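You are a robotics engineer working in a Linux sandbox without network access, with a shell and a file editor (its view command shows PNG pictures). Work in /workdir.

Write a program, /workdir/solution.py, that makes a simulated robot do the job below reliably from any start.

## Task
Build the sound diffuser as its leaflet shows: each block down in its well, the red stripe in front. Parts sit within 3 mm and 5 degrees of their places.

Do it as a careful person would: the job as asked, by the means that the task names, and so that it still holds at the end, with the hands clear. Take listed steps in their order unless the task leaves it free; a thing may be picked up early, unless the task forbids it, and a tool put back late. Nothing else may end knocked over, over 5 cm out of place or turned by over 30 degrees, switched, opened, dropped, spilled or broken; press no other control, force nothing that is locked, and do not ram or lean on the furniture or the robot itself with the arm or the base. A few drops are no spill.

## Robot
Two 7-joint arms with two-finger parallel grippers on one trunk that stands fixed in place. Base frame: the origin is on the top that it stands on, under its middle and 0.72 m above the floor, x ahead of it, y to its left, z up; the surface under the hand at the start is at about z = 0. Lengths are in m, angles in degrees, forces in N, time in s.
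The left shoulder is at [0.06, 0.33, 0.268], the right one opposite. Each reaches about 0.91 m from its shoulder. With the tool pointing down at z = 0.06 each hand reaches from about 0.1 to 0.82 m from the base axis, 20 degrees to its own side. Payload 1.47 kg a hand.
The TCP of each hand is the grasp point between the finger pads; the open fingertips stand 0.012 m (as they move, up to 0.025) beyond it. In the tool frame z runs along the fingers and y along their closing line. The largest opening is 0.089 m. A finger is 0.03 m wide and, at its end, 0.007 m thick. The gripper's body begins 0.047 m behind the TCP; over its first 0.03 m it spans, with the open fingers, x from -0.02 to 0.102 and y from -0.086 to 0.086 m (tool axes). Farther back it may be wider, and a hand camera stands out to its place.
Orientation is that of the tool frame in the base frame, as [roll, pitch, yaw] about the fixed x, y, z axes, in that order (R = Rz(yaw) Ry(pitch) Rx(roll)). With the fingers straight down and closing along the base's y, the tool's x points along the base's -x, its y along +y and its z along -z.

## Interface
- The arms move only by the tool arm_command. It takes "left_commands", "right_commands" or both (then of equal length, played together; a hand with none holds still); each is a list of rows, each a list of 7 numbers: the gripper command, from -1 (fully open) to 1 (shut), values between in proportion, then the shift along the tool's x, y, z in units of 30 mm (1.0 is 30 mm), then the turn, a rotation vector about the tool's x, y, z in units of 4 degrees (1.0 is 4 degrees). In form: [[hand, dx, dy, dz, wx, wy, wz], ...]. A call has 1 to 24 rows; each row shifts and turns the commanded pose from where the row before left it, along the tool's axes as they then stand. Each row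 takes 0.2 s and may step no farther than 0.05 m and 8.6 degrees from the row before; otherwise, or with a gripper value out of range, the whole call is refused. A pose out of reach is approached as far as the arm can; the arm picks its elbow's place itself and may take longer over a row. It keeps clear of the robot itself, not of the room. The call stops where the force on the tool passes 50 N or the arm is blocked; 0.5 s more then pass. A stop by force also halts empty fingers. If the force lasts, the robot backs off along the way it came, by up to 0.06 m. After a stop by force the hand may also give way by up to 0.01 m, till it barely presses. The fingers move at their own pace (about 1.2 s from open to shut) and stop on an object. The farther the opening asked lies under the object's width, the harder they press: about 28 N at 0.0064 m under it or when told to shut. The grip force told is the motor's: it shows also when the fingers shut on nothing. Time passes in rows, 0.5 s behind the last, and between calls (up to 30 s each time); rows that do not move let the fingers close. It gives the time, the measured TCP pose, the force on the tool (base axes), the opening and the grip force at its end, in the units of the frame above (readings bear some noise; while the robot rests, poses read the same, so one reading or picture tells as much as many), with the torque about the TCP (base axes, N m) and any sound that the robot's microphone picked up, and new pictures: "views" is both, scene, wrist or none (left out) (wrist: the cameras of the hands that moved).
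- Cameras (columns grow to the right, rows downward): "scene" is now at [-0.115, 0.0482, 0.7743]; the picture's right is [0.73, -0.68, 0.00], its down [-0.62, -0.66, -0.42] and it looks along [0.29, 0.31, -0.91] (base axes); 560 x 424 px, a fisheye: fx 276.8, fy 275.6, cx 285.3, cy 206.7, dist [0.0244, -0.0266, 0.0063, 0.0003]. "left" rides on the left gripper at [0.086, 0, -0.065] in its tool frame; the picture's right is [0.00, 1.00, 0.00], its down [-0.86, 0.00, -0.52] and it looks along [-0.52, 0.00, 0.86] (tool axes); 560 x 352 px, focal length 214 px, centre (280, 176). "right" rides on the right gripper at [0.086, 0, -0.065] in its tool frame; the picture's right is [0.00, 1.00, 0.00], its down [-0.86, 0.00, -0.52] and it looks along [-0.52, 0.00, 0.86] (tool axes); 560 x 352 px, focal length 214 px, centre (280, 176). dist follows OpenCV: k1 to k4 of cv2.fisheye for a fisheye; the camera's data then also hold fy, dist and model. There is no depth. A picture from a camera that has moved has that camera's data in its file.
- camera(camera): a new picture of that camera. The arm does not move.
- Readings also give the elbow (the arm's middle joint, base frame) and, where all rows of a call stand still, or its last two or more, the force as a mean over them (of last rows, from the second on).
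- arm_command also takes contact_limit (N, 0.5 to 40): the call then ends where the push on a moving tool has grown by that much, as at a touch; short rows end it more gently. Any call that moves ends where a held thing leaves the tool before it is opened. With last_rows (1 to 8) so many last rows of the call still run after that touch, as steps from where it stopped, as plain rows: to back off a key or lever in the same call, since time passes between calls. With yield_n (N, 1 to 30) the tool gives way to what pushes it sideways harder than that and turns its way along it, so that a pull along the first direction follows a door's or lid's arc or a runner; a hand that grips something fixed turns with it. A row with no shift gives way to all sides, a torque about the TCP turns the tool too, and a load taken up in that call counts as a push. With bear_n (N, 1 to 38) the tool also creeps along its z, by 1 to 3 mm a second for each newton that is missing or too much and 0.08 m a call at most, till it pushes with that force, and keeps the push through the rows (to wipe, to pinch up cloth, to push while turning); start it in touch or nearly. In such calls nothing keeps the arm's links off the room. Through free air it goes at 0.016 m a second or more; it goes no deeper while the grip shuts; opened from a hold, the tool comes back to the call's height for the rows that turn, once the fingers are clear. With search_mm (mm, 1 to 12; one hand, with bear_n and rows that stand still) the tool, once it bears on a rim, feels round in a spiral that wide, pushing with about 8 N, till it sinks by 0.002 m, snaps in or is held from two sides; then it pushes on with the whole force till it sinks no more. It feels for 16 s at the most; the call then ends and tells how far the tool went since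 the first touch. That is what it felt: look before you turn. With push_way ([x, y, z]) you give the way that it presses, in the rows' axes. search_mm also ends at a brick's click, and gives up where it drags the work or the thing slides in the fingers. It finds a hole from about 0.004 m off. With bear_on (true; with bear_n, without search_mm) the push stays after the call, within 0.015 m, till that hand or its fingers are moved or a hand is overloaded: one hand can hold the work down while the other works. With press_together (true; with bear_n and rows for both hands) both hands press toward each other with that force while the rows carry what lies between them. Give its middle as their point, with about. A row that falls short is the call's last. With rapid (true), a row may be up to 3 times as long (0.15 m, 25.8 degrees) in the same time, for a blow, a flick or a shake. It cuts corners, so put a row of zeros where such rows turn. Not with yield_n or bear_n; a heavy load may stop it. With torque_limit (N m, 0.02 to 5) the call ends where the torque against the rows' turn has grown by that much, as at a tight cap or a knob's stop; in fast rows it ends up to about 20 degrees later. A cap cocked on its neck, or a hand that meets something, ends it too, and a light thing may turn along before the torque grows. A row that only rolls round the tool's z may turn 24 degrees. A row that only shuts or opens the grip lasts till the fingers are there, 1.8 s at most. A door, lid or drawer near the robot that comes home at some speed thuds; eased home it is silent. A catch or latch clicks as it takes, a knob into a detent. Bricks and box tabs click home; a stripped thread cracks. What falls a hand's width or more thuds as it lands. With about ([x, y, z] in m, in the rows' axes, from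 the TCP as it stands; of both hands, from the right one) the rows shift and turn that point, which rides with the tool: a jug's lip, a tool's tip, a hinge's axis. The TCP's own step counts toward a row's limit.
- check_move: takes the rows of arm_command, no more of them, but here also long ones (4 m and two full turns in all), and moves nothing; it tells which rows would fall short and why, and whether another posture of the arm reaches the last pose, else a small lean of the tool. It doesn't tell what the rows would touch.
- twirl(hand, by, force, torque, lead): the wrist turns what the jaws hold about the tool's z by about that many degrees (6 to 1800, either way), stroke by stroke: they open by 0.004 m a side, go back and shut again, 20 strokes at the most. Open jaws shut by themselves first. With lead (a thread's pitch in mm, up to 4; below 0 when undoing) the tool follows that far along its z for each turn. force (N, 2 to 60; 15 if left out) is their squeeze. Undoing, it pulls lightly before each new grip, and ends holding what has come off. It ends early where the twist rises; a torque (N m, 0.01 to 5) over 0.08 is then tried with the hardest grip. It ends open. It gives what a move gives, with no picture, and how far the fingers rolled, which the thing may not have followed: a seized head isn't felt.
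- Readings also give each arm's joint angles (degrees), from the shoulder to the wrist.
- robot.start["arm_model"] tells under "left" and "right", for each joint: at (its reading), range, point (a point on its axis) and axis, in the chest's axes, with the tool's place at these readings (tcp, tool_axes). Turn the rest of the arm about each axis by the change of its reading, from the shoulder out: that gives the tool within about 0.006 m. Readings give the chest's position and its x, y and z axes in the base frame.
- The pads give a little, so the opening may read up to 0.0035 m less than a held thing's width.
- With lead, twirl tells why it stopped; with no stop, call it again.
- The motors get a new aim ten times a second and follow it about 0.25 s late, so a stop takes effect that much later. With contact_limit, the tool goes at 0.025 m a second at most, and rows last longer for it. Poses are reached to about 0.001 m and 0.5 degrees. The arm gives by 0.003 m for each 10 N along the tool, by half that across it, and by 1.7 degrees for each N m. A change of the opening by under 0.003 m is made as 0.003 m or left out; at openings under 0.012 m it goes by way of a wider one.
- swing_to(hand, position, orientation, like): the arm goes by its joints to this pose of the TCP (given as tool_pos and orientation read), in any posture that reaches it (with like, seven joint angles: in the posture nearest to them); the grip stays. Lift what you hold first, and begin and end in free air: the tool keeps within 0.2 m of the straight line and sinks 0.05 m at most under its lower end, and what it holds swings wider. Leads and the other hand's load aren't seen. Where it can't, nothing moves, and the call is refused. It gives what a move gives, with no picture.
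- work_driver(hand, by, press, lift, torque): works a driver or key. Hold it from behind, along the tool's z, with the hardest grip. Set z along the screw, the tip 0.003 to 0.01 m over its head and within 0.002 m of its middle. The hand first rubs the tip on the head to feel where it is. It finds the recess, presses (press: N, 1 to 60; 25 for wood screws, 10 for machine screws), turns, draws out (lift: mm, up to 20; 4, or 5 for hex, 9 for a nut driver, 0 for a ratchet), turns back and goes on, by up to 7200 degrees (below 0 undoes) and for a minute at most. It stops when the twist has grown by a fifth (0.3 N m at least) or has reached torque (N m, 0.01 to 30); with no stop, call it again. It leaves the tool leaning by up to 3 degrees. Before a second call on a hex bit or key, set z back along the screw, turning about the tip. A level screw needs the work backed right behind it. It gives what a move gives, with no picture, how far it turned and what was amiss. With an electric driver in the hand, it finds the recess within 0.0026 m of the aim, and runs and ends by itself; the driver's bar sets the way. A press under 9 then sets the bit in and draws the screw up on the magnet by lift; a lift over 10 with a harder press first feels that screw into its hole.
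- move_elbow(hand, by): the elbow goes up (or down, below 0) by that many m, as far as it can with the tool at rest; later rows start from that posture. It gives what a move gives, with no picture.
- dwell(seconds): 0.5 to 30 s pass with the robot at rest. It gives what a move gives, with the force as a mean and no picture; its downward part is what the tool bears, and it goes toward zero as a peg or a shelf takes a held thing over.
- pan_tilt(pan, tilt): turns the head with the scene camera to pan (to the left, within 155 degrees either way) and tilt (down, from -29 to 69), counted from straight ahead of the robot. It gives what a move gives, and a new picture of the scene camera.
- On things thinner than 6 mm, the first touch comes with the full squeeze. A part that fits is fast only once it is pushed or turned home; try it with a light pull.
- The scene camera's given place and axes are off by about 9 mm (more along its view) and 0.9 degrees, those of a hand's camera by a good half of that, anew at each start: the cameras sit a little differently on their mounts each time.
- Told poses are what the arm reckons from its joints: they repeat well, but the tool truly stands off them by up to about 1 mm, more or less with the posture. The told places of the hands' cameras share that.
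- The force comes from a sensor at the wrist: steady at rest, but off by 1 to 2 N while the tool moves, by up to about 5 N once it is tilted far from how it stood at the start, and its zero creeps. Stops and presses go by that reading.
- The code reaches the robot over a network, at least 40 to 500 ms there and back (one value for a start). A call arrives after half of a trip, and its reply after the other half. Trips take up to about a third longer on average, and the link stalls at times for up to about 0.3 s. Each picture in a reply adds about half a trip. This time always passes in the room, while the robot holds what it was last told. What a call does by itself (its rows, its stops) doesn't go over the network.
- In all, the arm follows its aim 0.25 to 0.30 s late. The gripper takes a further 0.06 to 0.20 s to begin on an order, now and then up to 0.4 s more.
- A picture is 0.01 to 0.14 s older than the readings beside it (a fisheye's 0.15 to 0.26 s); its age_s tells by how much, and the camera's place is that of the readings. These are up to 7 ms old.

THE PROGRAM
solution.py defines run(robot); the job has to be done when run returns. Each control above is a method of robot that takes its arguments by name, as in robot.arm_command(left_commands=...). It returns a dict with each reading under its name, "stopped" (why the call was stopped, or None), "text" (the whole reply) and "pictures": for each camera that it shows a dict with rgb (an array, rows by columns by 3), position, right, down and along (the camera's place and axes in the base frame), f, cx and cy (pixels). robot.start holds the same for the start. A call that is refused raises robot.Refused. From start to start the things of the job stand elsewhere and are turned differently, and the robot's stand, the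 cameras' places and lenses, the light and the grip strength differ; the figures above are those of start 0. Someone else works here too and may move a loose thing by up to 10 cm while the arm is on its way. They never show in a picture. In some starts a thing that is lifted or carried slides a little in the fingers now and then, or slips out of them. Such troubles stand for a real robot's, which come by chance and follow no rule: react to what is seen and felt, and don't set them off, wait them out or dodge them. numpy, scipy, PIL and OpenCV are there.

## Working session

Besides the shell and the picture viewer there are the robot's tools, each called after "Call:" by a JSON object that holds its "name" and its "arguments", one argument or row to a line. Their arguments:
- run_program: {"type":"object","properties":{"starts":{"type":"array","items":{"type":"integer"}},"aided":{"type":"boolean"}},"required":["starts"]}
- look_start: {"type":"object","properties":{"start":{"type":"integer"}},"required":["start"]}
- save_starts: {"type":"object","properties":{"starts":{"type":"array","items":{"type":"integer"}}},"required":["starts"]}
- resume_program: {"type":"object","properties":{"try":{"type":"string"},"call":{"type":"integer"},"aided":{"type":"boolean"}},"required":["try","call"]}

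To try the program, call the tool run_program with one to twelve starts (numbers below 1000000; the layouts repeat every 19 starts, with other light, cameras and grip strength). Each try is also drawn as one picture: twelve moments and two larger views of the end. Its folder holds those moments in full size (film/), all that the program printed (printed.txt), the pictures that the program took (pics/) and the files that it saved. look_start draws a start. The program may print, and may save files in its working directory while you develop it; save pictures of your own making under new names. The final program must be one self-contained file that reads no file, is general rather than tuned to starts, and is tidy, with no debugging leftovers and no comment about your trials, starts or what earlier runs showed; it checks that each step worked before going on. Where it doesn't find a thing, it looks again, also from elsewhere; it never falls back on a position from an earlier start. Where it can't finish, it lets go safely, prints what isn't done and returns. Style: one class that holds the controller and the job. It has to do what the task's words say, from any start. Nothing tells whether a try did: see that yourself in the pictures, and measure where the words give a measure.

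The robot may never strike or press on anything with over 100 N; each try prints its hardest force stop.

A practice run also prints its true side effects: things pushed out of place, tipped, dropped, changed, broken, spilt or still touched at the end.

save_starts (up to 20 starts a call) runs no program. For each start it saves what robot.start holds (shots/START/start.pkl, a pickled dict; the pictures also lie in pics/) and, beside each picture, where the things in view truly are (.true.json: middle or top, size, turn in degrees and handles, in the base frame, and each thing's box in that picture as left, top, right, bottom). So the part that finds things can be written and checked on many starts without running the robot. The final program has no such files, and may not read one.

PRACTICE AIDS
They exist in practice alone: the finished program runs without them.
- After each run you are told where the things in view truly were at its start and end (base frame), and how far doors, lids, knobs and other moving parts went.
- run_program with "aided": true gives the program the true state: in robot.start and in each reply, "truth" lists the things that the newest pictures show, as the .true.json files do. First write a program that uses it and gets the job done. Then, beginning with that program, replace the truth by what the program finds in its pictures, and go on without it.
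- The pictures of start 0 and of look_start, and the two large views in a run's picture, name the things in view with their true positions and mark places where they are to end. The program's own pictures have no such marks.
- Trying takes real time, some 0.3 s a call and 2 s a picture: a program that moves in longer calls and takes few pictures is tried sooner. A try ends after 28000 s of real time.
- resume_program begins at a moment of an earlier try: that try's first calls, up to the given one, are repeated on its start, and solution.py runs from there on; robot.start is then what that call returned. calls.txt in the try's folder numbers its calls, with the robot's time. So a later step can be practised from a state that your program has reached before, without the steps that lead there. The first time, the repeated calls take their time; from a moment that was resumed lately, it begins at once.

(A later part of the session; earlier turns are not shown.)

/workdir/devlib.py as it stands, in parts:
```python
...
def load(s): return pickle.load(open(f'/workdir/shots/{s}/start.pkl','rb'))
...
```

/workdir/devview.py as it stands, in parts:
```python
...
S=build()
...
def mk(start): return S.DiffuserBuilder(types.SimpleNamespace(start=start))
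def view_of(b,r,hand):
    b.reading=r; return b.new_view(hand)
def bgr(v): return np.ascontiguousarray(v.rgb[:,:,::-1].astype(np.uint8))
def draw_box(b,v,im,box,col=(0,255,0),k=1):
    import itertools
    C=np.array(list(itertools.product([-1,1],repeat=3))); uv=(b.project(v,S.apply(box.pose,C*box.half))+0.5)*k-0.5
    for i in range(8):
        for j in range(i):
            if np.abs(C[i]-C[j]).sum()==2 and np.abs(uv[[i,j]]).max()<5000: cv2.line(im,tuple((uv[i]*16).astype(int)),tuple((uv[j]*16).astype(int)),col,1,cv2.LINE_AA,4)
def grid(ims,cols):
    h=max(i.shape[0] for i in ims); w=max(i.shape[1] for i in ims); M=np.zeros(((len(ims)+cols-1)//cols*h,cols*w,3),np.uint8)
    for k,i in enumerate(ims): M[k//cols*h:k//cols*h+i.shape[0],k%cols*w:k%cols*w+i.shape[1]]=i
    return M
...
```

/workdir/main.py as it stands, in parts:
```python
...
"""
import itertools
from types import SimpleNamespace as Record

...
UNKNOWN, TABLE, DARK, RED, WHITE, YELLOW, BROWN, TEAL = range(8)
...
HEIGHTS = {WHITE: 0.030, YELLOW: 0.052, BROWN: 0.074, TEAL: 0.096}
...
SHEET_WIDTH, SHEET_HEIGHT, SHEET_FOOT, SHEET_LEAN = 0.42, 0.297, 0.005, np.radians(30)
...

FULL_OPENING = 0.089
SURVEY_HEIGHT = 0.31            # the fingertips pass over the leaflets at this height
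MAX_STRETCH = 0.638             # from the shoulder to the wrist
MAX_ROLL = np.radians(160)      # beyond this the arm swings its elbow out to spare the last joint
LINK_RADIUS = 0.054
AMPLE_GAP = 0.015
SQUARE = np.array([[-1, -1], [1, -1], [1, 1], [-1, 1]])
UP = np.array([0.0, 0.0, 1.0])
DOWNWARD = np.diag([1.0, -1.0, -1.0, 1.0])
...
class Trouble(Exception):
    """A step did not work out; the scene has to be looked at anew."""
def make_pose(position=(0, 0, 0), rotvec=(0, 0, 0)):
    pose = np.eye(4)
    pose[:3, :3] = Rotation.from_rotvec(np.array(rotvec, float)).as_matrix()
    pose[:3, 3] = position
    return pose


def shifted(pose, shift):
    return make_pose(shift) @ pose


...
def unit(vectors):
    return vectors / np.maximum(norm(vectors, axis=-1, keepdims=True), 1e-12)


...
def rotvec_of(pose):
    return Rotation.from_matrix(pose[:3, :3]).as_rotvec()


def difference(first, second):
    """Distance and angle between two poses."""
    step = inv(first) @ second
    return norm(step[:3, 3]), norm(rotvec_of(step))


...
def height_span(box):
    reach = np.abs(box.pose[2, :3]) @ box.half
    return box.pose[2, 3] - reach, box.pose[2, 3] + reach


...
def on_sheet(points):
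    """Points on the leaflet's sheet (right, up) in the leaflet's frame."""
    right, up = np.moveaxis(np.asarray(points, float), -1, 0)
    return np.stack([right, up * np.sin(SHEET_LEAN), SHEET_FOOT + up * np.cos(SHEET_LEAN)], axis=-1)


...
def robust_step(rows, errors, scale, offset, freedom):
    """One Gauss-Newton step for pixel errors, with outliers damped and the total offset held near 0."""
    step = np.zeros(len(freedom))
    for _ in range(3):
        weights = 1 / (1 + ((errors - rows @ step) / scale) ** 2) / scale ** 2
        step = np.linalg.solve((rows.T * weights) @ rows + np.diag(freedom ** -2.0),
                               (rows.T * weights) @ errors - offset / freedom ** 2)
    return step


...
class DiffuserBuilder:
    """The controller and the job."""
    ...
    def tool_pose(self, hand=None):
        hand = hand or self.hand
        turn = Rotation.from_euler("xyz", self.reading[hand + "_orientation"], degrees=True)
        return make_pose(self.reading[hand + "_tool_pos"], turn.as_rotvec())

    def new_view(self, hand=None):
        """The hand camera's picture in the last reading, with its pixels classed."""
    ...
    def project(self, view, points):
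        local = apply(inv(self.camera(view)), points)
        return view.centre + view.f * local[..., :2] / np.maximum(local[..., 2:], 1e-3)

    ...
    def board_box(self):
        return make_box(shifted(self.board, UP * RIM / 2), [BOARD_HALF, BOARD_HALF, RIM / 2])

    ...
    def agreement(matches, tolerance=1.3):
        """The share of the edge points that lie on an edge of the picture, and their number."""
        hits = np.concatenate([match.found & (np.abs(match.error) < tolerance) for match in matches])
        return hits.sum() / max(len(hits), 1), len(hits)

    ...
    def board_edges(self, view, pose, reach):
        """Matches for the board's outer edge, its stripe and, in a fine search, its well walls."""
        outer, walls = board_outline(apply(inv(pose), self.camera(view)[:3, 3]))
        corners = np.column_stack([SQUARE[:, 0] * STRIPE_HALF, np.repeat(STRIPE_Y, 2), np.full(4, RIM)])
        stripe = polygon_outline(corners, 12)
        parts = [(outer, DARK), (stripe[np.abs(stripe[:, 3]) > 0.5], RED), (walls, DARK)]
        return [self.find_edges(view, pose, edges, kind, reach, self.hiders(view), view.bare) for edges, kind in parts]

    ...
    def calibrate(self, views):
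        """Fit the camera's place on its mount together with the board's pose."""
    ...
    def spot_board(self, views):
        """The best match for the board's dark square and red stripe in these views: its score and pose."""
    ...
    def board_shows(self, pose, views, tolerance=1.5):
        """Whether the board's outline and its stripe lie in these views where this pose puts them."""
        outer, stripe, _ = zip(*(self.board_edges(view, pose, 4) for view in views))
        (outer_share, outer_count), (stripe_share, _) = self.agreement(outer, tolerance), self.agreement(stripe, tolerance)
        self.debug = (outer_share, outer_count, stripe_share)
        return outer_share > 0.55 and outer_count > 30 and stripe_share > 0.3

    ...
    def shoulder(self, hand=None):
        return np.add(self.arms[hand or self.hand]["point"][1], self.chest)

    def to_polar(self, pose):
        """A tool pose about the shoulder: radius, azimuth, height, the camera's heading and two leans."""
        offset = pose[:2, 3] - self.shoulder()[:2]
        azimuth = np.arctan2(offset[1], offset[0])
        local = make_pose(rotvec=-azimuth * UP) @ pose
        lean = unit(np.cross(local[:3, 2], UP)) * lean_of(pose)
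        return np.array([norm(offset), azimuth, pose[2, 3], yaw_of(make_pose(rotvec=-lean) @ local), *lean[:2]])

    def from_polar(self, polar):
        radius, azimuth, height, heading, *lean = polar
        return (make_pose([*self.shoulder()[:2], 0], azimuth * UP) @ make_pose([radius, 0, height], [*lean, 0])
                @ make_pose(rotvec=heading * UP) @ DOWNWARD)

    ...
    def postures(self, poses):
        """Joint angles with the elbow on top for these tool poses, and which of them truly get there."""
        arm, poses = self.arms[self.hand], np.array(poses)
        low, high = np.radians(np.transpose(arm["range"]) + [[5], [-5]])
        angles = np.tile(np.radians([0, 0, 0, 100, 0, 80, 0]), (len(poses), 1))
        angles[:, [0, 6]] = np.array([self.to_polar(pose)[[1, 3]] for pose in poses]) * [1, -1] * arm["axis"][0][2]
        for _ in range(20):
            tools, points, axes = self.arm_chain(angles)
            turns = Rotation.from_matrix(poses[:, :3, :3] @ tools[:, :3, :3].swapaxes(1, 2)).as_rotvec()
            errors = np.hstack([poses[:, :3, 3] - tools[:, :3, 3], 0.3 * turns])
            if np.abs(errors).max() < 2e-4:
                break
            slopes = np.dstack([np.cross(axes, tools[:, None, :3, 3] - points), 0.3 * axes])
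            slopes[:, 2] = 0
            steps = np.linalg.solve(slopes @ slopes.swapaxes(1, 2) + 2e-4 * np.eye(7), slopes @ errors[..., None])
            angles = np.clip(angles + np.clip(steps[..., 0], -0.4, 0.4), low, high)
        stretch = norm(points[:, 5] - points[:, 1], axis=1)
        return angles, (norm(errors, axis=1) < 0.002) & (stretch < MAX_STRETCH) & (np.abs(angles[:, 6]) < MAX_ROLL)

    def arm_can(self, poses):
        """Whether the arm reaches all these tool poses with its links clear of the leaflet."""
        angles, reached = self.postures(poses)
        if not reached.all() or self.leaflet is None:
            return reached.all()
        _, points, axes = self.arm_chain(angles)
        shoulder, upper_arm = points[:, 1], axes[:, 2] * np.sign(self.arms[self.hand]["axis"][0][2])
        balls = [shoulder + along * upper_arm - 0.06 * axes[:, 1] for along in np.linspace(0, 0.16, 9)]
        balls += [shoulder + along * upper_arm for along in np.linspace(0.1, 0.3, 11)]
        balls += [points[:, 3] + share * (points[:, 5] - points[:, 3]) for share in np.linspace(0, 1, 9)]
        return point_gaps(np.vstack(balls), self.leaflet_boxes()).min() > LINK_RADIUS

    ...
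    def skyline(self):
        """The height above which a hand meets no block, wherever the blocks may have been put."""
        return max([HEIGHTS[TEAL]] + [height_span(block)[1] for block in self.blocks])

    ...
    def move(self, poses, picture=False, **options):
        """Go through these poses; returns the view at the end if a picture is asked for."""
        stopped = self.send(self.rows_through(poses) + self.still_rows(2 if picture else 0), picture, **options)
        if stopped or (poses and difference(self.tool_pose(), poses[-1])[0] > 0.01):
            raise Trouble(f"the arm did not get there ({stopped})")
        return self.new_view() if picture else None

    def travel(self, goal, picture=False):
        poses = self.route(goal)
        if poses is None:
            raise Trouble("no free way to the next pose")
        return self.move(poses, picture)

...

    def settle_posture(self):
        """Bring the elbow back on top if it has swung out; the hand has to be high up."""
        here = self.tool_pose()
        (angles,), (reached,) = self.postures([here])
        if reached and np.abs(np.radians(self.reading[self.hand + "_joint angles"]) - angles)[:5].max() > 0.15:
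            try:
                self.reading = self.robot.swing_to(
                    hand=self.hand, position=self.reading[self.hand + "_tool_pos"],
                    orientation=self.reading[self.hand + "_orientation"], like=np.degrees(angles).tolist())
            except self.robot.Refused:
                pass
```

```bash
cd /workdir; python3 - <<'EOF'
p='/workdir/src/p5_arm.py'; s=open(p).read()
s=s.replace('''        """The height above which a hand meets no block, wherever the blocks may have been put."""
        return max([HEIGHTS[TEAL]] + [height_span(block)[1] for block in self.blocks])''','''        """The height above which a hand meets no block, wherever they stand, and no leaflet not yet found."""
        unseen = on_sheet([0, SHEET_HEIGHT])[2] if self.leaflet is None else HEIGHTS[TEAL]
        return max([unseen] + [height_span(block)[1] for block in self.blocks])''')
open(p,'w').write(s)
EOF
cat > src/p7_job.py <<'EOF'

    # ------------------------------------------------------------------ looking round

    def vantage(self, point, heading, height=SURVEY_HEIGHT):
        """A pose over a point, or as near to that as is easy to reach."""
        radius, azimuth, *_ = self.to_polar(make_pose([*point[:2], 0]) @ DOWNWARD)
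        return self.from_polar([np.clip(radius, 0.26, 0.6), azimuth, height, np.radians(heading), 0, 0])

    def park(self):
        """Take the hand up and to its own side, out of the other one's way."""
        heading = np.clip(self.to_polar(self.tool_pose())[3], -2.4, 2.4)
        self.travel(self.from_polar([0.33, np.sign(self.shoulder()[1]) * 0.6, SURVEY_HEIGHT + 0.05, heading, 0, 0]))

    def look_for_board(self):
        """Sightings of the board: from where the hands stand, then from further places."""
        yield max((self.spot_board([self.new_view(hand)]) for hand in HANDS), key=lambda sighting: sighting[0])
        for self.hand in HANDS:
            self.park()
        for self.hand in HANDS:
            for azimuth, heading in itertools.product((0.0, -0.7, 0.7), (-1.6, 1.6)):
                pose = self.from_polar([0.42, azimuth, SURVEY_HEIGHT + 0.04, heading, 0, 0])
                yield self.spot_board([self.travel(pose, picture=True)])
            self.park()

    def find_board(self):
        """Find the board, choose the arm that is nearer to it and park the other one."""
        self.board = next((pose for score, pose in self.look_for_board() if score > BOARD_SCORE), None)
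        if self.board is None:
            raise Trouble("the board is nowhere to be seen")
        working, self.hand = sorted(HANDS, key=lambda hand: norm(self.shoulder(hand) - self.board[:3, 3]))
        self.park()
        self.hand = working
        here = self.tool_pose()
        self.move([shifted(here, UP * max(0.0, SURVEY_HEIGHT - here[2, 3]))])
        self.settle_posture()

    def look_round(self):
        """Views all round from above the board, and from above the places on both sides of it."""
        middle = self.board[:3, 3]
        sideways = unit(np.cross(UP, middle - self.shoulder()))
        side = 1 if self.to_polar(self.tool_pose())[3] > 0 else -1
        stations = [(middle, 135), (middle + side * 0.25 * sideways, 70), (middle, 45),
                    (middle, -45), (middle - side * 0.25 * sideways, -70), (middle, -135)]
        return [self.travel(self.vantage(point, side * heading), picture=True) for point, heading in stations]
EOF
sed -i 's/^FULL_OPENING = 0.089/HANDS = ("left", "right")\nBOARD_SCORE = 0.28              # the least match that counts as a sighting of the board\nFULL_OPENING = 0.089/' src/p1_head.py
cat > tail_rec.py <<'EOF'


class _Recorder:
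    def __init__(s, robot):
        s._r = robot; s.start = robot.start; s.Refused = robot.Refused; s.log = [('start', {}, robot.start)]
    def __getattr__(s, name):
        def call(**kw):
            r = getattr(s._r, name)(**kw); s.log.append((name, kw, r)); return r
        return call
    def save(s):
        import pickle
        pickle.dump(s.log, open('log.pkl', 'wb'))
EOF
cat > tail_collect.py <<'EOF'


def run(robot):
    rec = _Recorder(robot); b = DiffuserBuilder(rec)
    try:
        b.find_board(); print(b.hand, b.reading[b.hand+'_joint angles'])
        V = b.look_round()
        b.board = b.spot_board(V)[1]; b.calibrate(V); print(b.board_shows(b.board, V), np.round(b.debug,2), (b.mount[:3,3]*1000).round(1))
        b.travel(b.vantage(b.board[:3,3], -90))
        b.leaflet = make_pose([5,5,0])
        for h in (-90, 90): b.travel(b.vantage(b.board[:3,3], h, 0.16), picture=True)
        print(b.reading['time_s'], b.reading[b.hand+'_joint angles'])
    finally:
        rec.save()
EOF
python3 -c "import devview"; cat main.py tail_rec.py tail_collect.py > solution.py
```

```text
(no output)
```

Call:
{"name": "run_program", "arguments": {
  "starts": [0,6,14],
  "aided": true
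}}

```text
start 0: the program ran to its end; ended at 52 s after 14 calls; force stops 0; side effects: none; picture: runs/011_start0/film.png
truly, at the start (base frame, m): diffuser board middle [0.484, 0.367, 0.019], turned 87.0 degrees; white diffuser block middle [0.693, 0.285, 0.015], turned 169.0 degrees; white diffuser block middle [0.655, 0.55, 0.015], turned 127.0 degrees; white diffuser block middle [0.609, 0.195, 0.015], turned 108.0 degrees; white diffuser block middle [0.709, 0.673, 0.015], turned 85.0 degrees; yellow diffuser block middle [0.482, 0.196, 0.026], turned 46.0 degrees; yellow diffuser block middle [0.685, 0.476, 0.026], turned -49.0 degrees; yellow diffuser block middle [0.414, 0.223, 0.026], turned 86.0 degrees; yellow diffuser block middle [0.503, 0.533, 0.026], turned 81.0 degrees; brown diffuser block middle [0.509, 0.118, 0.037], turned 83.0 degrees; brown diffuser block middle [0.429, 0.544, 0.037], turned 79.0 degrees; brown diffuser block middle [0.66, 0.076, 0.037], turned 92.0 degrees; brown diffuser block middle [0.511, 0.612, 0.037], turned 68.0 degrees; teal diffuser block middle [0.384, 0.157, 0.048], turned 110.0 degrees; teal diffuser block middle [0.501, 0.027, 0.048], turned 91.0 degrees; teal diffuser block middle [0.416, 0.607, 0.048], turned 100.0 degrees
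truly, at the end (base frame, m): diffuser board middle [0.484, 0.367, 0.019], turned 87.0 degrees; white diffuser block middle [0.693, 0.285, 0.015], turned 169.0 degrees; white diffuser block middle [0.655, 0.55, 0.015], turned 127.0 degrees; white diffuser block middle [0.609, 0.195, 0.015], turned 108.0 degrees; white diffuser block middle [0.709, 0.673, 0.015], turned 85.0 degrees; yellow diffuser block middle [0.482, 0.196, 0.026], turned 46.0 degrees; yellow diffuser block middle [0.685, 0.476, 0.026], turned -49.0 degrees; yellow diffuser block middle [0.414, 0.223, 0.026], turned 86.0 degrees; yellow diffuser block middle [0.503, 0.533, 0.026], turned 81.0 degrees; brown diffuser block middle [0.509, 0.118, 0.037], turned 83.0 degrees; brown diffuser block middle [0.429, 0.544, 0.037], turned 79.0 degrees; brown diffuser block middle [0.66, 0.076, 0.037], turned 92.0 degrees; brown diffuser block middle [0.511, 0.612, 0.037], turned 68.0 degrees; teal diffuser block middle [0.384, 0.157, 0.048], turned 110.0 degrees; teal diffuser block middle [0.501, 0.027, 0.048], turned 91.0 degrees; teal diffuser block middle [0.416, 0.607, 0.048], turned 100.0 degrees
left [-29.3, -19.8, 1.4, 123.2, 0.5, 76.6, 151.9]
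True [  0.78 560.     0.83] [  3.2  27.6 -26.6]
51.8 [-4.3, 0.4, -1.2, 128.3, -0.1, 51.4, 89.8]

start 6: the program ran to its end; ended at 56 s after 15 calls; force stops 0; side effects: none; picture: runs/011_start6/film.png
truly, at the start (base frame, m): diffuser board middle [0.383, -0.44, 0.019], turned -94.0 degrees; white diffuser block middle [0.182, -0.295, 0.015], turned -81.0 degrees; white diffuser block middle [0.175, -0.58, 0.015], turned -56.0 degrees; white diffuser block middle [0.262, -0.19, 0.015], turned -94.0 degrees; white diffuser block middle [0.265, -0.703, 0.015], turned -75.0 degrees; yellow diffuser block middle [0.377, -0.266, 0.026], turned -90.0 degrees; yellow diffuser block middle [0.18, -0.471, 0.026], turned -105.0 degrees; yellow diffuser block middle [0.467, -0.285, 0.026], turned -81.0 degrees; yellow diffuser block middle [0.331, -0.611, 0.026], turned -77.0 degrees; brown diffuser block middle [0.363, -0.177, 0.037], turned -101.0 degrees; brown diffuser block middle [0.426, -0.588, 0.037], turned -78.0 degrees; brown diffuser block middle [0.174, -0.153, 0.037], turned -82.0 degrees; brown diffuser block middle [0.372, -0.69, 0.037], turned -67.0 degrees; teal diffuser block middle [0.435, -0.207, 0.048], turned -100.0 degrees; teal diffuser block middle [0.339, -0.072, 0.048], turned -97.0 degrees; teal diffuser block middle [0.44, -0.657, 0.048], turned -66.0 degrees
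truly, at the end (base frame, m): diffuser board middle [0.383, -0.44, 0.019], turned -94.0 degrees; white diffuser block middle [0.182, -0.295, 0.015], turned -81.0 degrees; white diffuser block middle [0.175, -0.58, 0.015], turned -56.0 degrees; white diffuser block middle [0.262, -0.19, 0.015], turned -94.0 degrees; white diffuser block middle [0.265, -0.703, 0.015], turned -75.0 degrees; yellow diffuser block middle [0.377, -0.266, 0.026], turned -90.0 degrees; yellow diffuser block middle [0.18, -0.471, 0.026], turned -105.0 degrees; yellow diffuser block middle [0.467, -0.285, 0.026], turned -81.0 degrees; yellow diffuser block middle [0.331, -0.611, 0.026], turned -77.0 degrees; brown diffuser block middle [0.363, -0.177, 0.037], turned -101.0 degrees; brown diffuser block middle [0.426, -0.588, 0.037], turned -78.0 degrees; brown diffuser block middle [0.174, -0.153, 0.037], turned -82.0 degrees; brown diffuser block middle [0.372, -0.69, 0.037], turned -67.0 degrees; teal diffuser block middle [0.435, -0.207, 0.048], turned -100.0 degrees; teal diffuser block middle [0.339, -0.072, 0.048], turned -97.0 degrees; teal diffuser block middle [0.44, -0.657, 0.048], turned -66.0 degrees
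right [-87.9, -15.2, -0.8, 116.1, -0.2, 79.2, 91.4]
False [4.30e-01 4.59e+02 7.20e-01] [  1.6  12.2 -13.9]
55.5 [-28.1, -22.8, 8.7, 151.0, 3.9, 51.6, -93.1]

start 14: the program crashed; ended at 9 s after 3 calls; force stops 0; side effects: none; picture: runs/011_start14/film.png
truly, at the start (base frame, m): diffuser board middle [0.458, 0.38, 0.019], turned 90.0 degrees; white diffuser block middle [0.651, 0.325, 0.015], turned 117.0 degrees; white diffuser block middle [0.554, 0.546, 0.015], turned 100.0 degrees; white diffuser block middle [0.558, 0.143, 0.015], turned 68.0 degrees; white diffuser block middle [0.604, 0.685, 0.015], turned 91.0 degrees; yellow diffuser block middle [0.485, 0.233, 0.026], turned 66.0 degrees; yellow diffuser block middle [0.672, 0.452, 0.026], turned -95.0 degrees; yellow diffuser block middle [0.398, 0.227, 0.026], turned 75.0 degrees; yellow diffuser block middle [0.468, 0.581, 0.026], turned 66.0 degrees; brown diffuser block middle [0.476, 0.138, 0.037], turned 76.0 degrees; brown diffuser block middle [0.39, 0.531, 0.037], turned 110.0 degrees; brown diffuser block middle [0.663, 0.166, 0.037], turned 71.0 degrees; brown diffuser block middle [0.498, 0.646, 0.037], turned 94.0 degrees; teal diffuser block middle [0.398, 0.144, 0.048], turned 95.0 degrees; teal diffuser block middle [0.502, 0.066, 0.048], turned 114.0 degrees; teal diffuser block middle [0.382, 0.631, 0.048], turned 120.0 degrees
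truly, at the end (base frame, m): diffuser board middle [0.458, 0.38, 0.019], turned 90.0 degrees; white diffuser block middle [0.651, 0.325, 0.015], turned 117.0 degrees; white diffuser block middle [0.554, 0.546, 0.015], turned 100.0 degrees; white diffuser block middle [0.558, 0.143, 0.015], turned 68.0 degrees; white diffuser block middle [0.604, 0.685, 0.015], turned 91.0 degrees; yellow diffuser block middle [0.485, 0.233, 0.026], turned 66.0 degrees; yellow diffuser block middle [0.672, 0.452, 0.026], turned -95.0 degrees; yellow diffuser block middle [0.398, 0.227, 0.026], turned 75.0 degrees; yellow diffuser block middle [0.468, 0.581, 0.026], turned 66.0 degrees; brown diffuser block middle [0.476, 0.138, 0.037], turned 76.0 degrees; brown diffuser block middle [0.39, 0.531, 0.037], turned 110.0 degrees; brown diffuser block middle [0.663, 0.166, 0.037], turned 71.0 degrees; brown diffuser block middle [0.498, 0.646, 0.037], turned 94.0 degrees; teal diffuser block middle [0.398, 0.144, 0.048], turned 95.0 degrees; teal diffuser block middle [0.502, 0.066, 0.048], turned 114.0 degrees; teal diffuser block middle [0.382, 0.631, 0.048], turned 120.0 degrees
left [73.6, -66.6, -38.6, 126.7, -37.6, 109.7, -138.7]
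Traceback (most recent call last):
  File "solution.py", line 746, in run
    V = b.look_round()
  File "solution.py", line 727, in look_round
    return [self.travel(self.vantage(point, side * heading), picture=True) for point, heading in stations]
            ~~~~~~~~~~~^^^^^^^^^^^^^^^^^^^^^^^^^^^^^^^^^^^^^^^^^^^^^^^^^^^
  File "solution.py", line 666, in travel
    raise Trouble("no free way to the next pose")
<run_path>.Trouble: no free way to the next pose
```

```bash
cd /workdir; cat >> devview.py <<'EOF'
def logof(run): return pickle.load(open(glob.glob(f'/workdir/runs/{run}*/log.pkl')[0],'rb'))
def from_log(run):
    L=logof(run); b=mk(L[0][2]); R=[r for n,k,r in L[1:] if isinstance(r,dict) and r.get('pictures')]
    b.hand=list(R[0]['pictures'])[0]
    return b,R,L
def true_things(R):
    T={}
    for r in R:
        for t in r.get('truth',[]): T[(t['name'],tuple(np.round(t['centre'],2)))]=t
    return list(T.values())
def true_board(T):
    tb=[t for t in T if t['name']=='diffuser board'][-1]; y=np.radians(tb['yaw'])
    return S.make_pose([*(np.array(tb['centre'][:2])+0.012*np.array([np.sin(y),-np.cos(y)])),0],[0,0,y])
def draw_matches(b,v,im,ms,k,tol=1.5):
    for m in ms:
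        for p,e,f in zip(b.project(v,m.points),m.error,m.found):
            cv2.circle(im,tuple(((p+0.5)*k).astype(int)),1,(0,255,0) if f and abs(e)<tol else ((0,255,255) if f else (0,0,255)),-1)
EOF
cat > t4.py <<'EOF'
from devview import *
b,R,L=from_log('011_start0'); print(type(R[0]['truth']), R[0]['truth'][0] if isinstance(R[0]['truth'],list) else R[0]['truth'].keys())
b.board=true_board(true_things(R)); V=[view_of(b,r,b.hand) for r in R]
p=b.spot_board(V[:6]); print(p[0],S.difference(p[1],b.board))
ims=[]
for v in V:
    im=bgr(v); b.mount=S.make_pose([0.0039,0.0019,-0.0078]); draw_box(b,v,im,b.board_box()); ims.append(cv2.resize(im,None,fx=0.7,fy=0.7,interpolation=cv2.INTER_AREA))
cv2.imwrite('tmp/a.png',grid(ims,4))
for r in R: print(r['time_s'],r['pictures'][b.hand]['age_s'],r['left_tool_pos'],r['left_orientation'],r['left_joint angles'])
EOF
python3 t4.py
```

```text
<class 'list'> {'name': 'diffuser board', 'centre': [0.484, 0.367, 0.019], 'size': [0.2, 0.224, 0.038], 'yaw': 87.0, 'tilt': 0, 'foot_top_z': [0.0, 0.038]}
0.751773808718076 (np.float64(0.0016880986123834593), np.float64(0.052359877559829744))
14.5 0.045 [0.4853, 0.3748, 0.3104] [180.0, -0.1, 141.2] [-17.4, -10.2, 10.4, 114.1, 1.8, 76.0, 133.6]
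19.4 0.045 [0.4593, 0.6242, 0.3093] [180.0, 0.1, 106.3] [-29.8, 3.2, -6.9, 99.7, 0.5, 77.1, 69.6]
23.3 0.019 [0.4843, 0.374, 0.3097] [-180.0, -0.3, 51.1] [-13.5, -10.5, 6.9, 114.7, 1.1, 75.5, 44.1]
28.1 0.032 [0.4852, 0.3752, 0.3104] [180.0, -0.2, -39.1] [-6.1, -10.1, 0.0, 114.3, 0.1, 75.8, -45.3]
32.0 0.022 [0.5113, 0.1265, 0.3096] [179.8, 0.2, -94.4] [10.1, 3.4, 14.7, 99.6, -1.0, 77.4, -69.3]
36.9 0.019 [0.4846, 0.3748, 0.3097] [-179.7, -0.2, -129.0] [-3.2, -10.2, -2.7, 114.5, -0.1, 75.7, -135.0]
43.9 0.023 [0.5033, 0.3731, 0.16] [-180.0, 0.0, -84.5] [-5.2, 0.3, -0.3, 128.5, 0.0, 51.3, -90.1]
51.8 0.024 [0.5036, 0.3735, 0.1597] [-179.8, -0.1, 95.3] [-4.3, 0.4, -1.2, 128.3, -0.1, 51.4, 89.8]
```

View /workdir/tmp/a.png

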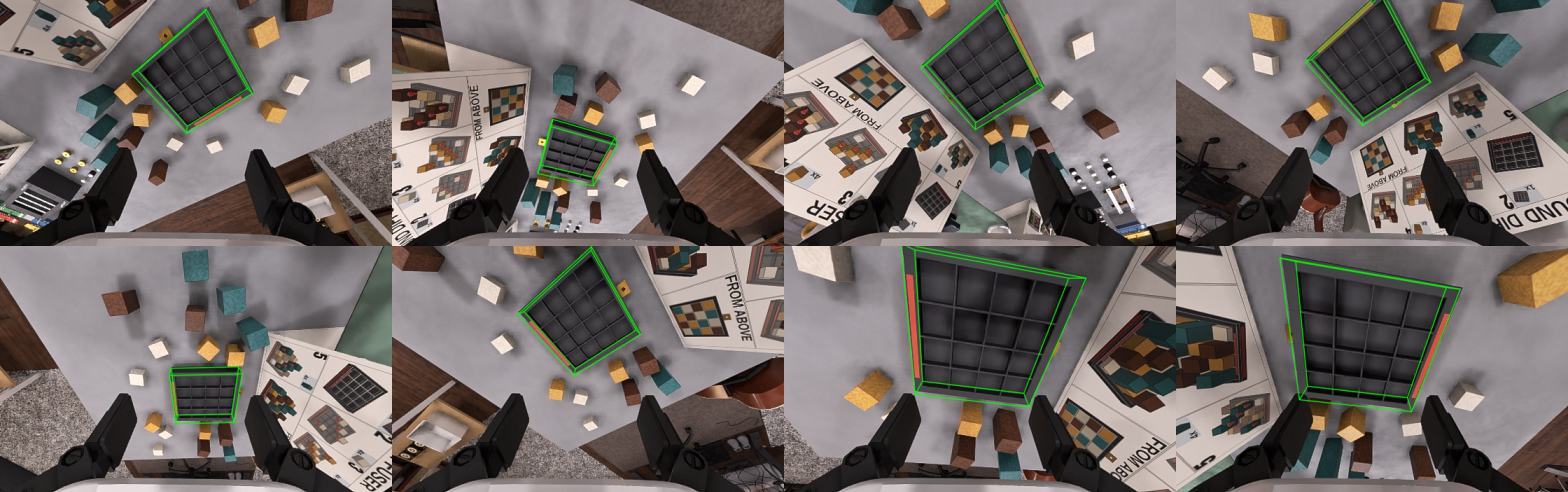

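```bash
cd /workdir; cat > t4.py <<'EOF'
from devview import *
b,R,L=from_log('011_start0')
tb=true_board(true_things(R)); b.board=tb; V=[view_of(b,r,b.hand) for r in R]
def rep(V):
    print('board',((b.board-tb)[:2,3]*1000).round(1),'mount',(b.mount[:3,3]*1000).round(1),np.degrees(S.rotvec_of(b.mount)).round(2))
    print('   ',[[round(float(b.agreement([x])[0]),2) for x in b.board_edges(v,b.board,3)] for v in V])
for name,W,m,p in [('6 zero',V[:6],[0,0,0],b.spot_board(V[:6])[1]),('6 true',V[:6],[0,0,0],tb),('6 good',V[:6],[.0039,.0019,-.0078],tb),('8 good',V,[.0039,.0019,-.0078],tb),('8 zero',V,[0,0,0],tb)]:
    b.board=p; b.mount=S.make_pose(m); b.calibrate(W); print(name); rep(V)
EOF
python3 t4.py
```

```text
6 zero
board [7.9 6.1] mount [  3.2  27.6 -26.6] [ 1.87  0.1  -1.16]
    [[0.99, 1.0, 0.39], [0.69, 1.0, 0.35], [1.0, 1.0, 0.33], [1.0, 1.0, 0.38], [0.72, 0.0, 0.81], [0.97, 1.0, 0.56], [0.26, 0.0, 0.1], [0.01, 0.0, 0.1]]
6 true
board [7.9 6.1] mount [  3.2  27.6 -26.6] [ 1.87  0.11 -1.16]
    [[0.99, 1.0, 0.39], [0.69, 1.0, 0.35], [1.0, 1.0, 0.33], [1.0, 1.0, 0.38], [0.72, 0.0, 0.81], [0.97, 1.0, 0.56], [0.26, 0.0, 0.1], [0.01, 0.0, 0.1]]
6 good
board [7.9 6.1] mount [  3.2  27.6 -26.6] [ 1.87  0.1  -1.16]
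    [[0.99, 1.0, 0.39], [0.69, 1.0, 0.35], [1.0, 1.0, 0.33], [1.0, 1.0, 0.38], [0.72, 0.0, 0.81], [0.97, 1.0, 0.56], [0.26, 0.0, 0.1], [0.01, 0.0, 0.1]]
8 good
board [ 0.4 -0.1] mount [ 4.1  1.8 -7.8] [-0.84 -0.21 -0.74]
    [[0.97, 1.0, 0.99], [0.7, 1.0, 1.0], [0.93, 1.0, 1.0], [0.94, 1.0, 1.0], [0.94, 1.0, 1.0], [0.96, 1.0, 1.0], [0.89, 1.0, 0.98], [0.95, 1.0, 0.98]]
8 zero
board [ 0.4 -0.1] mount [ 4.1  1.8 -7.8] [-0.84 -0.21 -0.74]
    [[0.97, 1.0, 0.99], [0.7, 1.0, 1.0], [0.93, 1.0, 1.0], [0.94, 1.0, 1.0], [0.94, 1.0, 1.0], [0.96, 1.0, 1.0], [0.89, 1.0, 0.98], [0.95, 1.0, 0.98]]
```

```bash
cd /workdir; python3 - <<'EOF'
p='/workdir/src/p5_arm.py'; s=open(p).read()
a=s.index("    def settle_posture")
s=s[:a]+'''    def settle_posture(self):
        """Bring the elbow back on top if it has swung out; the hand has to be high up."""
        angles = np.radians(self.reading[self.hand + "_joint angles"])
        polar = self.to_polar(self.tool_pose())
        if abs(polar[3]) > 2.4:
            polar[3] = -2.4 * np.sign(angles[6] * self.arms[self.hand]["axis"][0][2])
        goal = self.from_polar(polar)
        (upright,), (reached,) = self.postures([goal])
        if reached and np.abs(angles - upright)[:5].max() > 0.15:
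            orientation = Rotation.from_matrix(goal[:3, :3]).as_euler("xyz", degrees=True)
            with contextlib.suppress(self.robot.Refused):
                self.reading = self.robot.swing_to(hand=self.hand, position=goal[:3, 3].tolist(),
                                                   orientation=orientation.tolist(), like=np.degrees(upright).tolist())
'''
s=s.replace("(stretch < MAX_STRETCH) & (np.abs(angles[:, 6]) < MAX_ROLL)","(stretch < MAX_STRETCH)")
s=s.replace('''    def arm_can(self, poses):
        """Whether the arm reaches all these tool poses with its links clear of the leaflet."""
        angles, reached = self.postures(poses)
''','''    def arm_can(self, poses):
        """Whether the arm reaches all these tool poses with its links clear of the leaflet."""
        angles, reached = self.postures(poses)
        reached[-1] &= abs(angles[-1, 6]) < MAX_ROLL
''')
open(p,'w').write(s)
p='/workdir/src/p1_head.py'; s=open(p).read()
s=s.replace("import itertools\n","import contextlib\nimport itertools\n")
s=s.replace('''        weights = 1 / (1 + ((errors - rows @ step) / scale) ** 2) / scale ** 2
''','''        weights = 1 / (1 + ((errors - rows @ step) / scale) ** 2) / scale ** 2 / POINTS_PER_EDGE
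''')
s=s.replace("AMPLE_GAP = 0.015\n","AMPLE_GAP = 0.015\nPOINTS_PER_EDGE = 8             # points on one edge err together\n")
open(p,'w').write(s)
EOF
python3 t4.py
cat > tail_collect.py <<'EOF'


def run(robot):
    rec = _Recorder(robot); b = DiffuserBuilder(rec)
    try:
        b.find_board(); print(b.hand, b.reading[b.hand+'_joint angles'])
        V = b.look_round()
        b.board = b.spot_board(V)[1]
        b.leaflet = make_pose([5,5,0])
        for h in (-90, 90): b.travel(b.vantage(b.board[:3,3], h, 0.16), picture=True)
    finally:
        rec.save()
EOF
cat main.py tail_rec.py tail_collect.py > solution.py
```

```text
6 zero
board [0.5 0. ] mount [ 2.9  1.3 -7.5] [-0.91 -0.05 -0.67]
    [[0.96, 1.0, 0.99], [0.68, 1.0, 1.0], [0.93, 1.0, 1.0], [0.94, 1.0, 1.0], [0.93, 1.0, 1.0], [0.96, 1.0, 1.0], [0.83, 1.0, 0.98], [0.93, 1.0, 0.98]]
6 true
board [0.5 0. ] mount [ 2.9  1.3 -7.5] [-0.91 -0.05 -0.67]
    [[0.96, 1.0, 0.99], [0.68, 1.0, 1.0], [0.93, 1.0, 1.0], [0.94, 1.0, 1.0], [0.93, 1.0, 1.0], [0.96, 1.0, 1.0], [0.83, 1.0, 0.98], [0.93, 1.0, 0.98]]
6 good
board [0.5 0. ] mount [ 2.9  1.3 -7.5] [-0.91 -0.05 -0.67]
    [[0.96, 1.0, 0.99], [0.68, 1.0, 1.0], [0.93, 1.0, 1.0], [0.94, 1.0, 1.0], [0.93, 1.0, 1.0], [0.96, 1.0, 1.0], [0.83, 1.0, 0.98], [0.93, 1.0, 0.98]]
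8 good
board [ 0.4 -0.1] mount [ 4.   1.8 -7.7] [-0.83 -0.2  -0.73]
    [[0.97, 1.0, 0.99], [0.7, 1.0, 1.0], [0.93, 1.0, 1.0], [0.94, 1.0, 1.0], [0.94, 1.0, 1.0], [0.96, 1.0, 1.0], [0.89, 1.0, 0.98], [0.95, 1.0, 0.98]]
8 zero
board [ 0.4 -0.1] mount [ 4.   1.8 -7.7] [-0.83 -0.2  -0.73]
    [[0.97, 1.0, 0.99], [0.7, 1.0, 1.0], [0.93, 1.0, 1.0], [0.94, 1.0, 1.0], [0.94, 1.0, 1.0], [0.96, 1.0, 1.0], [0.89, 1.0, 0.98], [0.95, 1.0, 0.98]]
```

Call:
{"name": "run_program", "arguments": {
  "starts": [14,5,9,12,16],
  "aided": true
}}

```text
start 14: the program ran to its end; ended at 52 s after 14 calls; force stops 0; side effects: none; picture: runs/012_start14/film.png
truly, at the start (base frame, m): diffuser board middle [0.458, 0.38, 0.019], turned 90.0 degrees; white diffuser block middle [0.651, 0.325, 0.015], turned 117.0 degrees; white diffuser block middle [0.554, 0.546, 0.015], turned 100.0 degrees; white diffuser block middle [0.558, 0.143, 0.015], turned 68.0 degrees; white diffuser block middle [0.604, 0.685, 0.015], turned 91.0 degrees; yellow diffuser block middle [0.485, 0.233, 0.026], turned 66.0 degrees; yellow diffuser block middle [0.672, 0.452, 0.026], turned -95.0 degrees; yellow diffuser block middle [0.398, 0.227, 0.026], turned 75.0 degrees; yellow diffuser block middle [0.468, 0.581, 0.026], turned 66.0 degrees; brown diffuser block middle [0.476, 0.138, 0.037], turned 76.0 degrees; brown diffuser block middle [0.39, 0.531, 0.037], turned 110.0 degrees; brown diffuser block middle [0.663, 0.166, 0.037], turned 71.0 degrees; brown diffuser block middle [0.498, 0.646, 0.037], turned 94.0 degrees; teal diffuser block middle [0.398, 0.144, 0.048], turned 95.0 degrees; teal diffuser block middle [0.502, 0.066, 0.048], turned 114.0 degrees; teal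 diffuser block middle [0.382, 0.631, 0.048], turned 120.0 degrees
truly, at the end (base frame, m): diffuser board middle [0.458, 0.38, 0.019], turned 90.0 degrees; white diffuser block middle [0.651, 0.325, 0.015], turned 117.0 degrees; white diffuser block middle [0.554, 0.546, 0.015], turned 100.0 degrees; white diffuser block middle [0.558, 0.143, 0.015], turned 68.0 degrees; white diffuser block middle [0.604, 0.685, 0.015], turned 91.0 degrees; yellow diffuser block middle [0.485, 0.233, 0.026], turned 66.0 degrees; yellow diffuser block middle [0.672, 0.452, 0.026], turned -95.0 degrees; yellow diffuser block middle [0.398, 0.227, 0.026], turned 75.0 degrees; yellow diffuser block middle [0.468, 0.581, 0.026], turned 66.0 degrees; brown diffuser block middle [0.476, 0.138, 0.037], turned 76.0 degrees; brown diffuser block middle [0.39, 0.531, 0.037], turned 110.0 degrees; brown diffuser block middle [0.663, 0.166, 0.037], turned 71.0 degrees; brown diffuser block middle [0.498, 0.646, 0.037], turned 94.0 degrees; teal diffuser block middle [0.398, 0.144, 0.048], turned 95.0 degrees; teal diffuser block middle [0.502, 0.066, 0.048], turned 114.0 degrees; teal diffuser block middle [0.382, 0.631, 0.048], turned 120.0 degrees
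left [-8.0, -39.1, 0.1, 130.9, 0.2, 88.1, -137.6]

start 5: the program ran to its end; ended at 44 s after 12 calls; force stops 0; side effects: none; picture: runs/012_start5/film.png
truly, at the start (base frame, m): diffuser board middle [0.505, 0.386, 0.019], turned 83.0 degrees; white diffuser block middle [0.576, 0.227, 0.015], turned 102.0 degrees; white diffuser block middle [0.575, 0.569, 0.015], turned 29.0 degrees; white diffuser block middle [0.588, 0.144, 0.015], turned 86.0 degrees; white diffuser block middle [0.69, 0.685, 0.015], turned 100.0 degrees; yellow diffuser block middle [0.493, 0.229, 0.026], turned -116.0 degrees; yellow diffuser block middle [0.671, 0.492, 0.026], turned 110.0 degrees; yellow diffuser block middle [0.401, 0.233, 0.026], turned 104.0 degrees; yellow diffuser block middle [0.488, 0.563, 0.026], turned 93.0 degrees; brown diffuser block middle [0.507, 0.151, 0.037], turned 105.0 degrees; brown diffuser block middle [0.425, 0.552, 0.037], turned 76.0 degrees; brown diffuser block middle [0.649, 0.165, 0.037], turned 91.0 degrees; brown diffuser block middle [0.496, 0.629, 0.037], turned 72.0 degrees; teal diffuser block middle [0.415, 0.162, 0.048], turned 81.0 degrees; teal diffuser block middle [0.471, 0.02, 0.048], turned 103.0 degrees; teal diffuser block middle [0.409, 0.621, 0.048], turned 79.0 degrees
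truly, at the end (base frame, m): diffuser board middle [0.505, 0.386, 0.019], turned 83.0 degrees; white diffuser block middle [0.576, 0.227, 0.015], turned 102.0 degrees; white diffuser block middle [0.575, 0.569, 0.015], turned 29.0 degrees; white diffuser block middle [0.588, 0.144, 0.015], turned 86.0 degrees; white diffuser block middle [0.69, 0.685, 0.015], turned 100.0 degrees; yellow diffuser block middle [0.493, 0.229, 0.026], turned -116.0 degrees; yellow diffuser block middle [0.671, 0.492, 0.026], turned 110.0 degrees; yellow diffuser block middle [0.401, 0.233, 0.026], turned 104.0 degrees; yellow diffuser block middle [0.488, 0.563, 0.026], turned 93.0 degrees; brown diffuser block middle [0.507, 0.151, 0.037], turned 105.0 degrees; brown diffuser block middle [0.425, 0.552, 0.037], turned 76.0 degrees; brown diffuser block middle [0.649, 0.165, 0.037], turned 91.0 degrees; brown diffuser block middle [0.496, 0.629, 0.037], turned 72.0 degrees; teal diffuser block middle [0.415, 0.162, 0.048], turned 81.0 degrees; teal diffuser block middle [0.471, 0.02, 0.048], turned 103.0 degrees; teal diffuser block middle [0.409, 0.621, 0.048], turned 79.0 degrees
left [-23.7, -14.4, 0.5, 118.6, 0.0, 75.8, 137.8]

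start 9: the program ran to its end; ended at 48 s after 13 calls; force stops 0; side effects: none; picture: runs/012_start9/film.png
truly, at the start (base frame, m): diffuser board middle [0.623, 0.377, 0.019], turned -88.0 degrees; white diffuser block middle [0.642, 0.212, 0.015], turned 81.0 degrees; white diffuser block middle [0.657, 0.619, 0.015], turned 83.0 degrees; white diffuser block middle [0.557, 0.197, 0.015], turned 93.0 degrees; white diffuser block middle [0.603, 0.712, 0.015], turned 74.0 degrees; yellow diffuser block middle [0.424, 0.309, 0.026], turned 55.0 degrees; yellow diffuser block middle [0.623, 0.549, 0.026], turned 100.0 degrees; yellow diffuser block middle [0.486, 0.236, 0.026], turned -97.0 degrees; yellow diffuser block middle [0.505, 0.567, 0.026], turned 108.0 degrees; brown diffuser block middle [0.479, 0.16, 0.037], turned -40.0 degrees; brown diffuser block middle [0.469, 0.421, 0.037], turned 82.0 degrees; brown diffuser block middle [0.644, 0.098, 0.037], turned 74.0 degrees; brown diffuser block middle [0.419, 0.535, 0.037], turned 155.0 degrees; teal diffuser block middle [0.413, 0.139, 0.048], turned 91.0 degrees; teal diffuser block middle [0.503, 0.077, 0.048], turned 104.0 degrees; teal diffuser block middle [0.344, 0.64, 0.048], turned 103.0 degrees
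truly, at the end (base frame, m): diffuser board middle [0.623, 0.377, 0.019], turned -88.0 degrees; white diffuser block middle [0.642, 0.212, 0.015], turned 81.0 degrees; white diffuser block middle [0.657, 0.619, 0.015], turned 83.0 degrees; white diffuser block middle [0.557, 0.197, 0.015], turned 93.0 degrees; white diffuser block middle [0.603, 0.712, 0.015], turned 74.0 degrees; yellow diffuser block middle [0.424, 0.309, 0.026], turned 55.0 degrees; yellow diffuser block middle [0.623, 0.549, 0.026], turned 100.0 degrees; yellow diffuser block middle [0.486, 0.236, 0.026], turned -97.0 degrees; yellow diffuser block middle [0.505, 0.567, 0.026], turned 108.0 degrees; brown diffuser block middle [0.479, 0.16, 0.037], turned -40.0 degrees; brown diffuser block middle [0.469, 0.421, 0.037], turned 82.0 degrees; brown diffuser block middle [0.644, 0.098, 0.037], turned 74.0 degrees; brown diffuser block middle [0.419, 0.535, 0.037], turned 155.0 degrees; teal diffuser block middle [0.413, 0.139, 0.048], turned 91.0 degrees; teal diffuser block middle [0.503, 0.077, 0.048], turned 104.0 degrees; teal diffuser block middle [0.416, 0.055, 0.048], turned 106.0 degrees
left [-23.3, -43.9, -0.2, 139.9, -0.3, 83.9, 137.8]

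start 12: the program ran to its end; ended at 55 s after 13 calls; force stops 0; side effects: none; picture: runs/012_start12/film.png
truly, at the start (base frame, m): diffuser board middle [0.337, -0.421, 0.019], turned -87.0 degrees; white diffuser block middle [0.208, -0.277, 0.015], turned -86.0 degrees; white diffuser block middle [0.185, -0.625, 0.015], turned -83.0 degrees; white diffuser block middle [0.276, -0.254, 0.015], turned 96.0 degrees; white diffuser block middle [0.215, -0.69, 0.015], turned -63.0 degrees; yellow diffuser block middle [0.336, -0.264, 0.026], turned -95.0 degrees; yellow diffuser block middle [0.281, -0.582, 0.026], turned 38.0 degrees; yellow diffuser block middle [0.431, -0.263, 0.026], turned 106.0 degrees; yellow diffuser block middle [0.373, -0.606, 0.026], turned -107.0 degrees; brown diffuser block middle [0.416, -0.152, 0.037], turned -97.0 degrees; brown diffuser block middle [0.441, -0.617, 0.037], turned -90.0 degrees; brown diffuser block middle [0.233, -0.132, 0.037], turned -127.0 degrees; brown diffuser block middle [0.342, -0.679, 0.037], turned -25.0 degrees; teal diffuser block middle [0.503, -0.186, 0.048], turned -99.0 degrees; teal diffuser block middle [0.355, -0.134, 0.048], turned -86.0 degrees; teal diffuser block middle [0.418, -0.696, 0.048], turned -141.0 degrees
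truly, at the end (base frame, m): diffuser board middle [0.337, -0.421, 0.019], turned -87.0 degrees; white diffuser block middle [0.208, -0.277, 0.015], turned -86.0 degrees; white diffuser block middle [0.185, -0.625, 0.015], turned -83.0 degrees; white diffuser block middle [0.276, -0.254, 0.015], turned 96.0 degrees; white diffuser block middle [0.215, -0.69, 0.015], turned -63.0 degrees; yellow diffuser block middle [0.336, -0.264, 0.026], turned -95.0 degrees; yellow diffuser block middle [0.281, -0.582, 0.026], turned 38.0 degrees; yellow diffuser block middle [0.431, -0.263, 0.026], turned 106.0 degrees; yellow diffuser block middle [0.373, -0.606, 0.026], turned -107.0 degrees; brown diffuser block middle [0.416, -0.152, 0.037], turned -97.0 degrees; brown diffuser block middle [0.441, -0.617, 0.037], turned -90.0 degrees; brown diffuser block middle [0.233, -0.132, 0.037], turned -127.0 degrees; brown diffuser block middle [0.342, -0.679, 0.037], turned -25.0 degrees; teal diffuser block middle [0.503, -0.186, 0.048], turned -99.0 degrees; teal diffuser block middle [0.355, -0.134, 0.048], turned -86.0 degrees; teal diffuser block middle [0.418, -0.696, 0.048], turned -141.0 degrees
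right [-87.5, -15.3, -1.1, 119.3, -0.3, 76.1, 91.5]

start 16: the program ran to its end; ended at 51 s after 13 calls; force stops 0; side effects: none; picture: runs/012_start16/film.png
truly, at the start (base frame, m): diffuser board middle [0.369, -0.432, 0.019], turned -91.0 degrees; white diffuser block middle [0.194, -0.363, 0.015], turned -75.0 degrees; white diffuser block middle [0.166, -0.584, 0.015], turned -75.0 degrees; white diffuser block middle [0.203, -0.299, 0.015], turned -100.0 degrees; white diffuser block middle [0.395, -0.779, 0.015], turned -128.0 degrees; yellow diffuser block middle [0.34, -0.255, 0.026], turned -114.0 degrees; yellow diffuser block middle [0.188, -0.514, 0.026], turned -119.0 degrees; yellow diffuser block middle [0.464, -0.28, 0.026], turned 20.0 degrees; yellow diffuser block middle [0.276, -0.579, 0.026], turned -90.0 degrees; brown diffuser block middle [0.366, -0.17, 0.037], turned -109.0 degrees; brown diffuser block middle [0.46, -0.596, 0.037], turned -94.0 degrees; brown diffuser block middle [0.212, -0.203, 0.037], turned 172.0 degrees; brown diffuser block middle [0.375, -0.694, 0.037], turned 129.0 degrees; teal diffuser block middle [0.458, -0.185, 0.048], turned -100.0 degrees; teal diffuser block middle [0.358, -0.09, 0.048], turned -52.0 degrees; teal diffuser block middle [0.462, -0.68, 0.048], turned -103.0 degrees
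truly, at the end (base frame, m): diffuser board middle [0.369, -0.432, 0.019], turned -91.0 degrees; white diffuser block middle [0.194, -0.363, 0.015], turned -75.0 degrees; white diffuser block middle [0.166, -0.584, 0.015], turned -75.0 degrees; white diffuser block middle [0.203, -0.299, 0.015], turned -100.0 degrees; white diffuser block middle [0.395, -0.779, 0.015], turned -128.0 degrees; yellow diffuser block middle [0.34, -0.255, 0.026], turned -114.0 degrees; yellow diffuser block middle [0.188, -0.514, 0.026], turned -119.0 degrees; yellow diffuser block middle [0.464, -0.28, 0.026], turned 20.0 degrees; yellow diffuser block middle [0.276, -0.579, 0.026], turned -90.0 degrees; brown diffuser block middle [0.366, -0.17, 0.037], turned -109.0 degrees; brown diffuser block middle [0.46, -0.596, 0.037], turned -94.0 degrees; brown diffuser block middle [0.212, -0.203, 0.037], turned 172.0 degrees; brown diffuser block middle [0.375, -0.694, 0.037], turned 129.0 degrees; teal diffuser block middle [0.458, -0.185, 0.048], turned -100.0 degrees; teal diffuser block middle [0.358, -0.09, 0.048], turned -52.0 degrees; teal diffuser block middle [0.462, -0.68, 0.048], turned -103.0 degrees
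right [-84.6, -15.3, -3.6, 119.3, -1.0, 76.0, 92.1]
```

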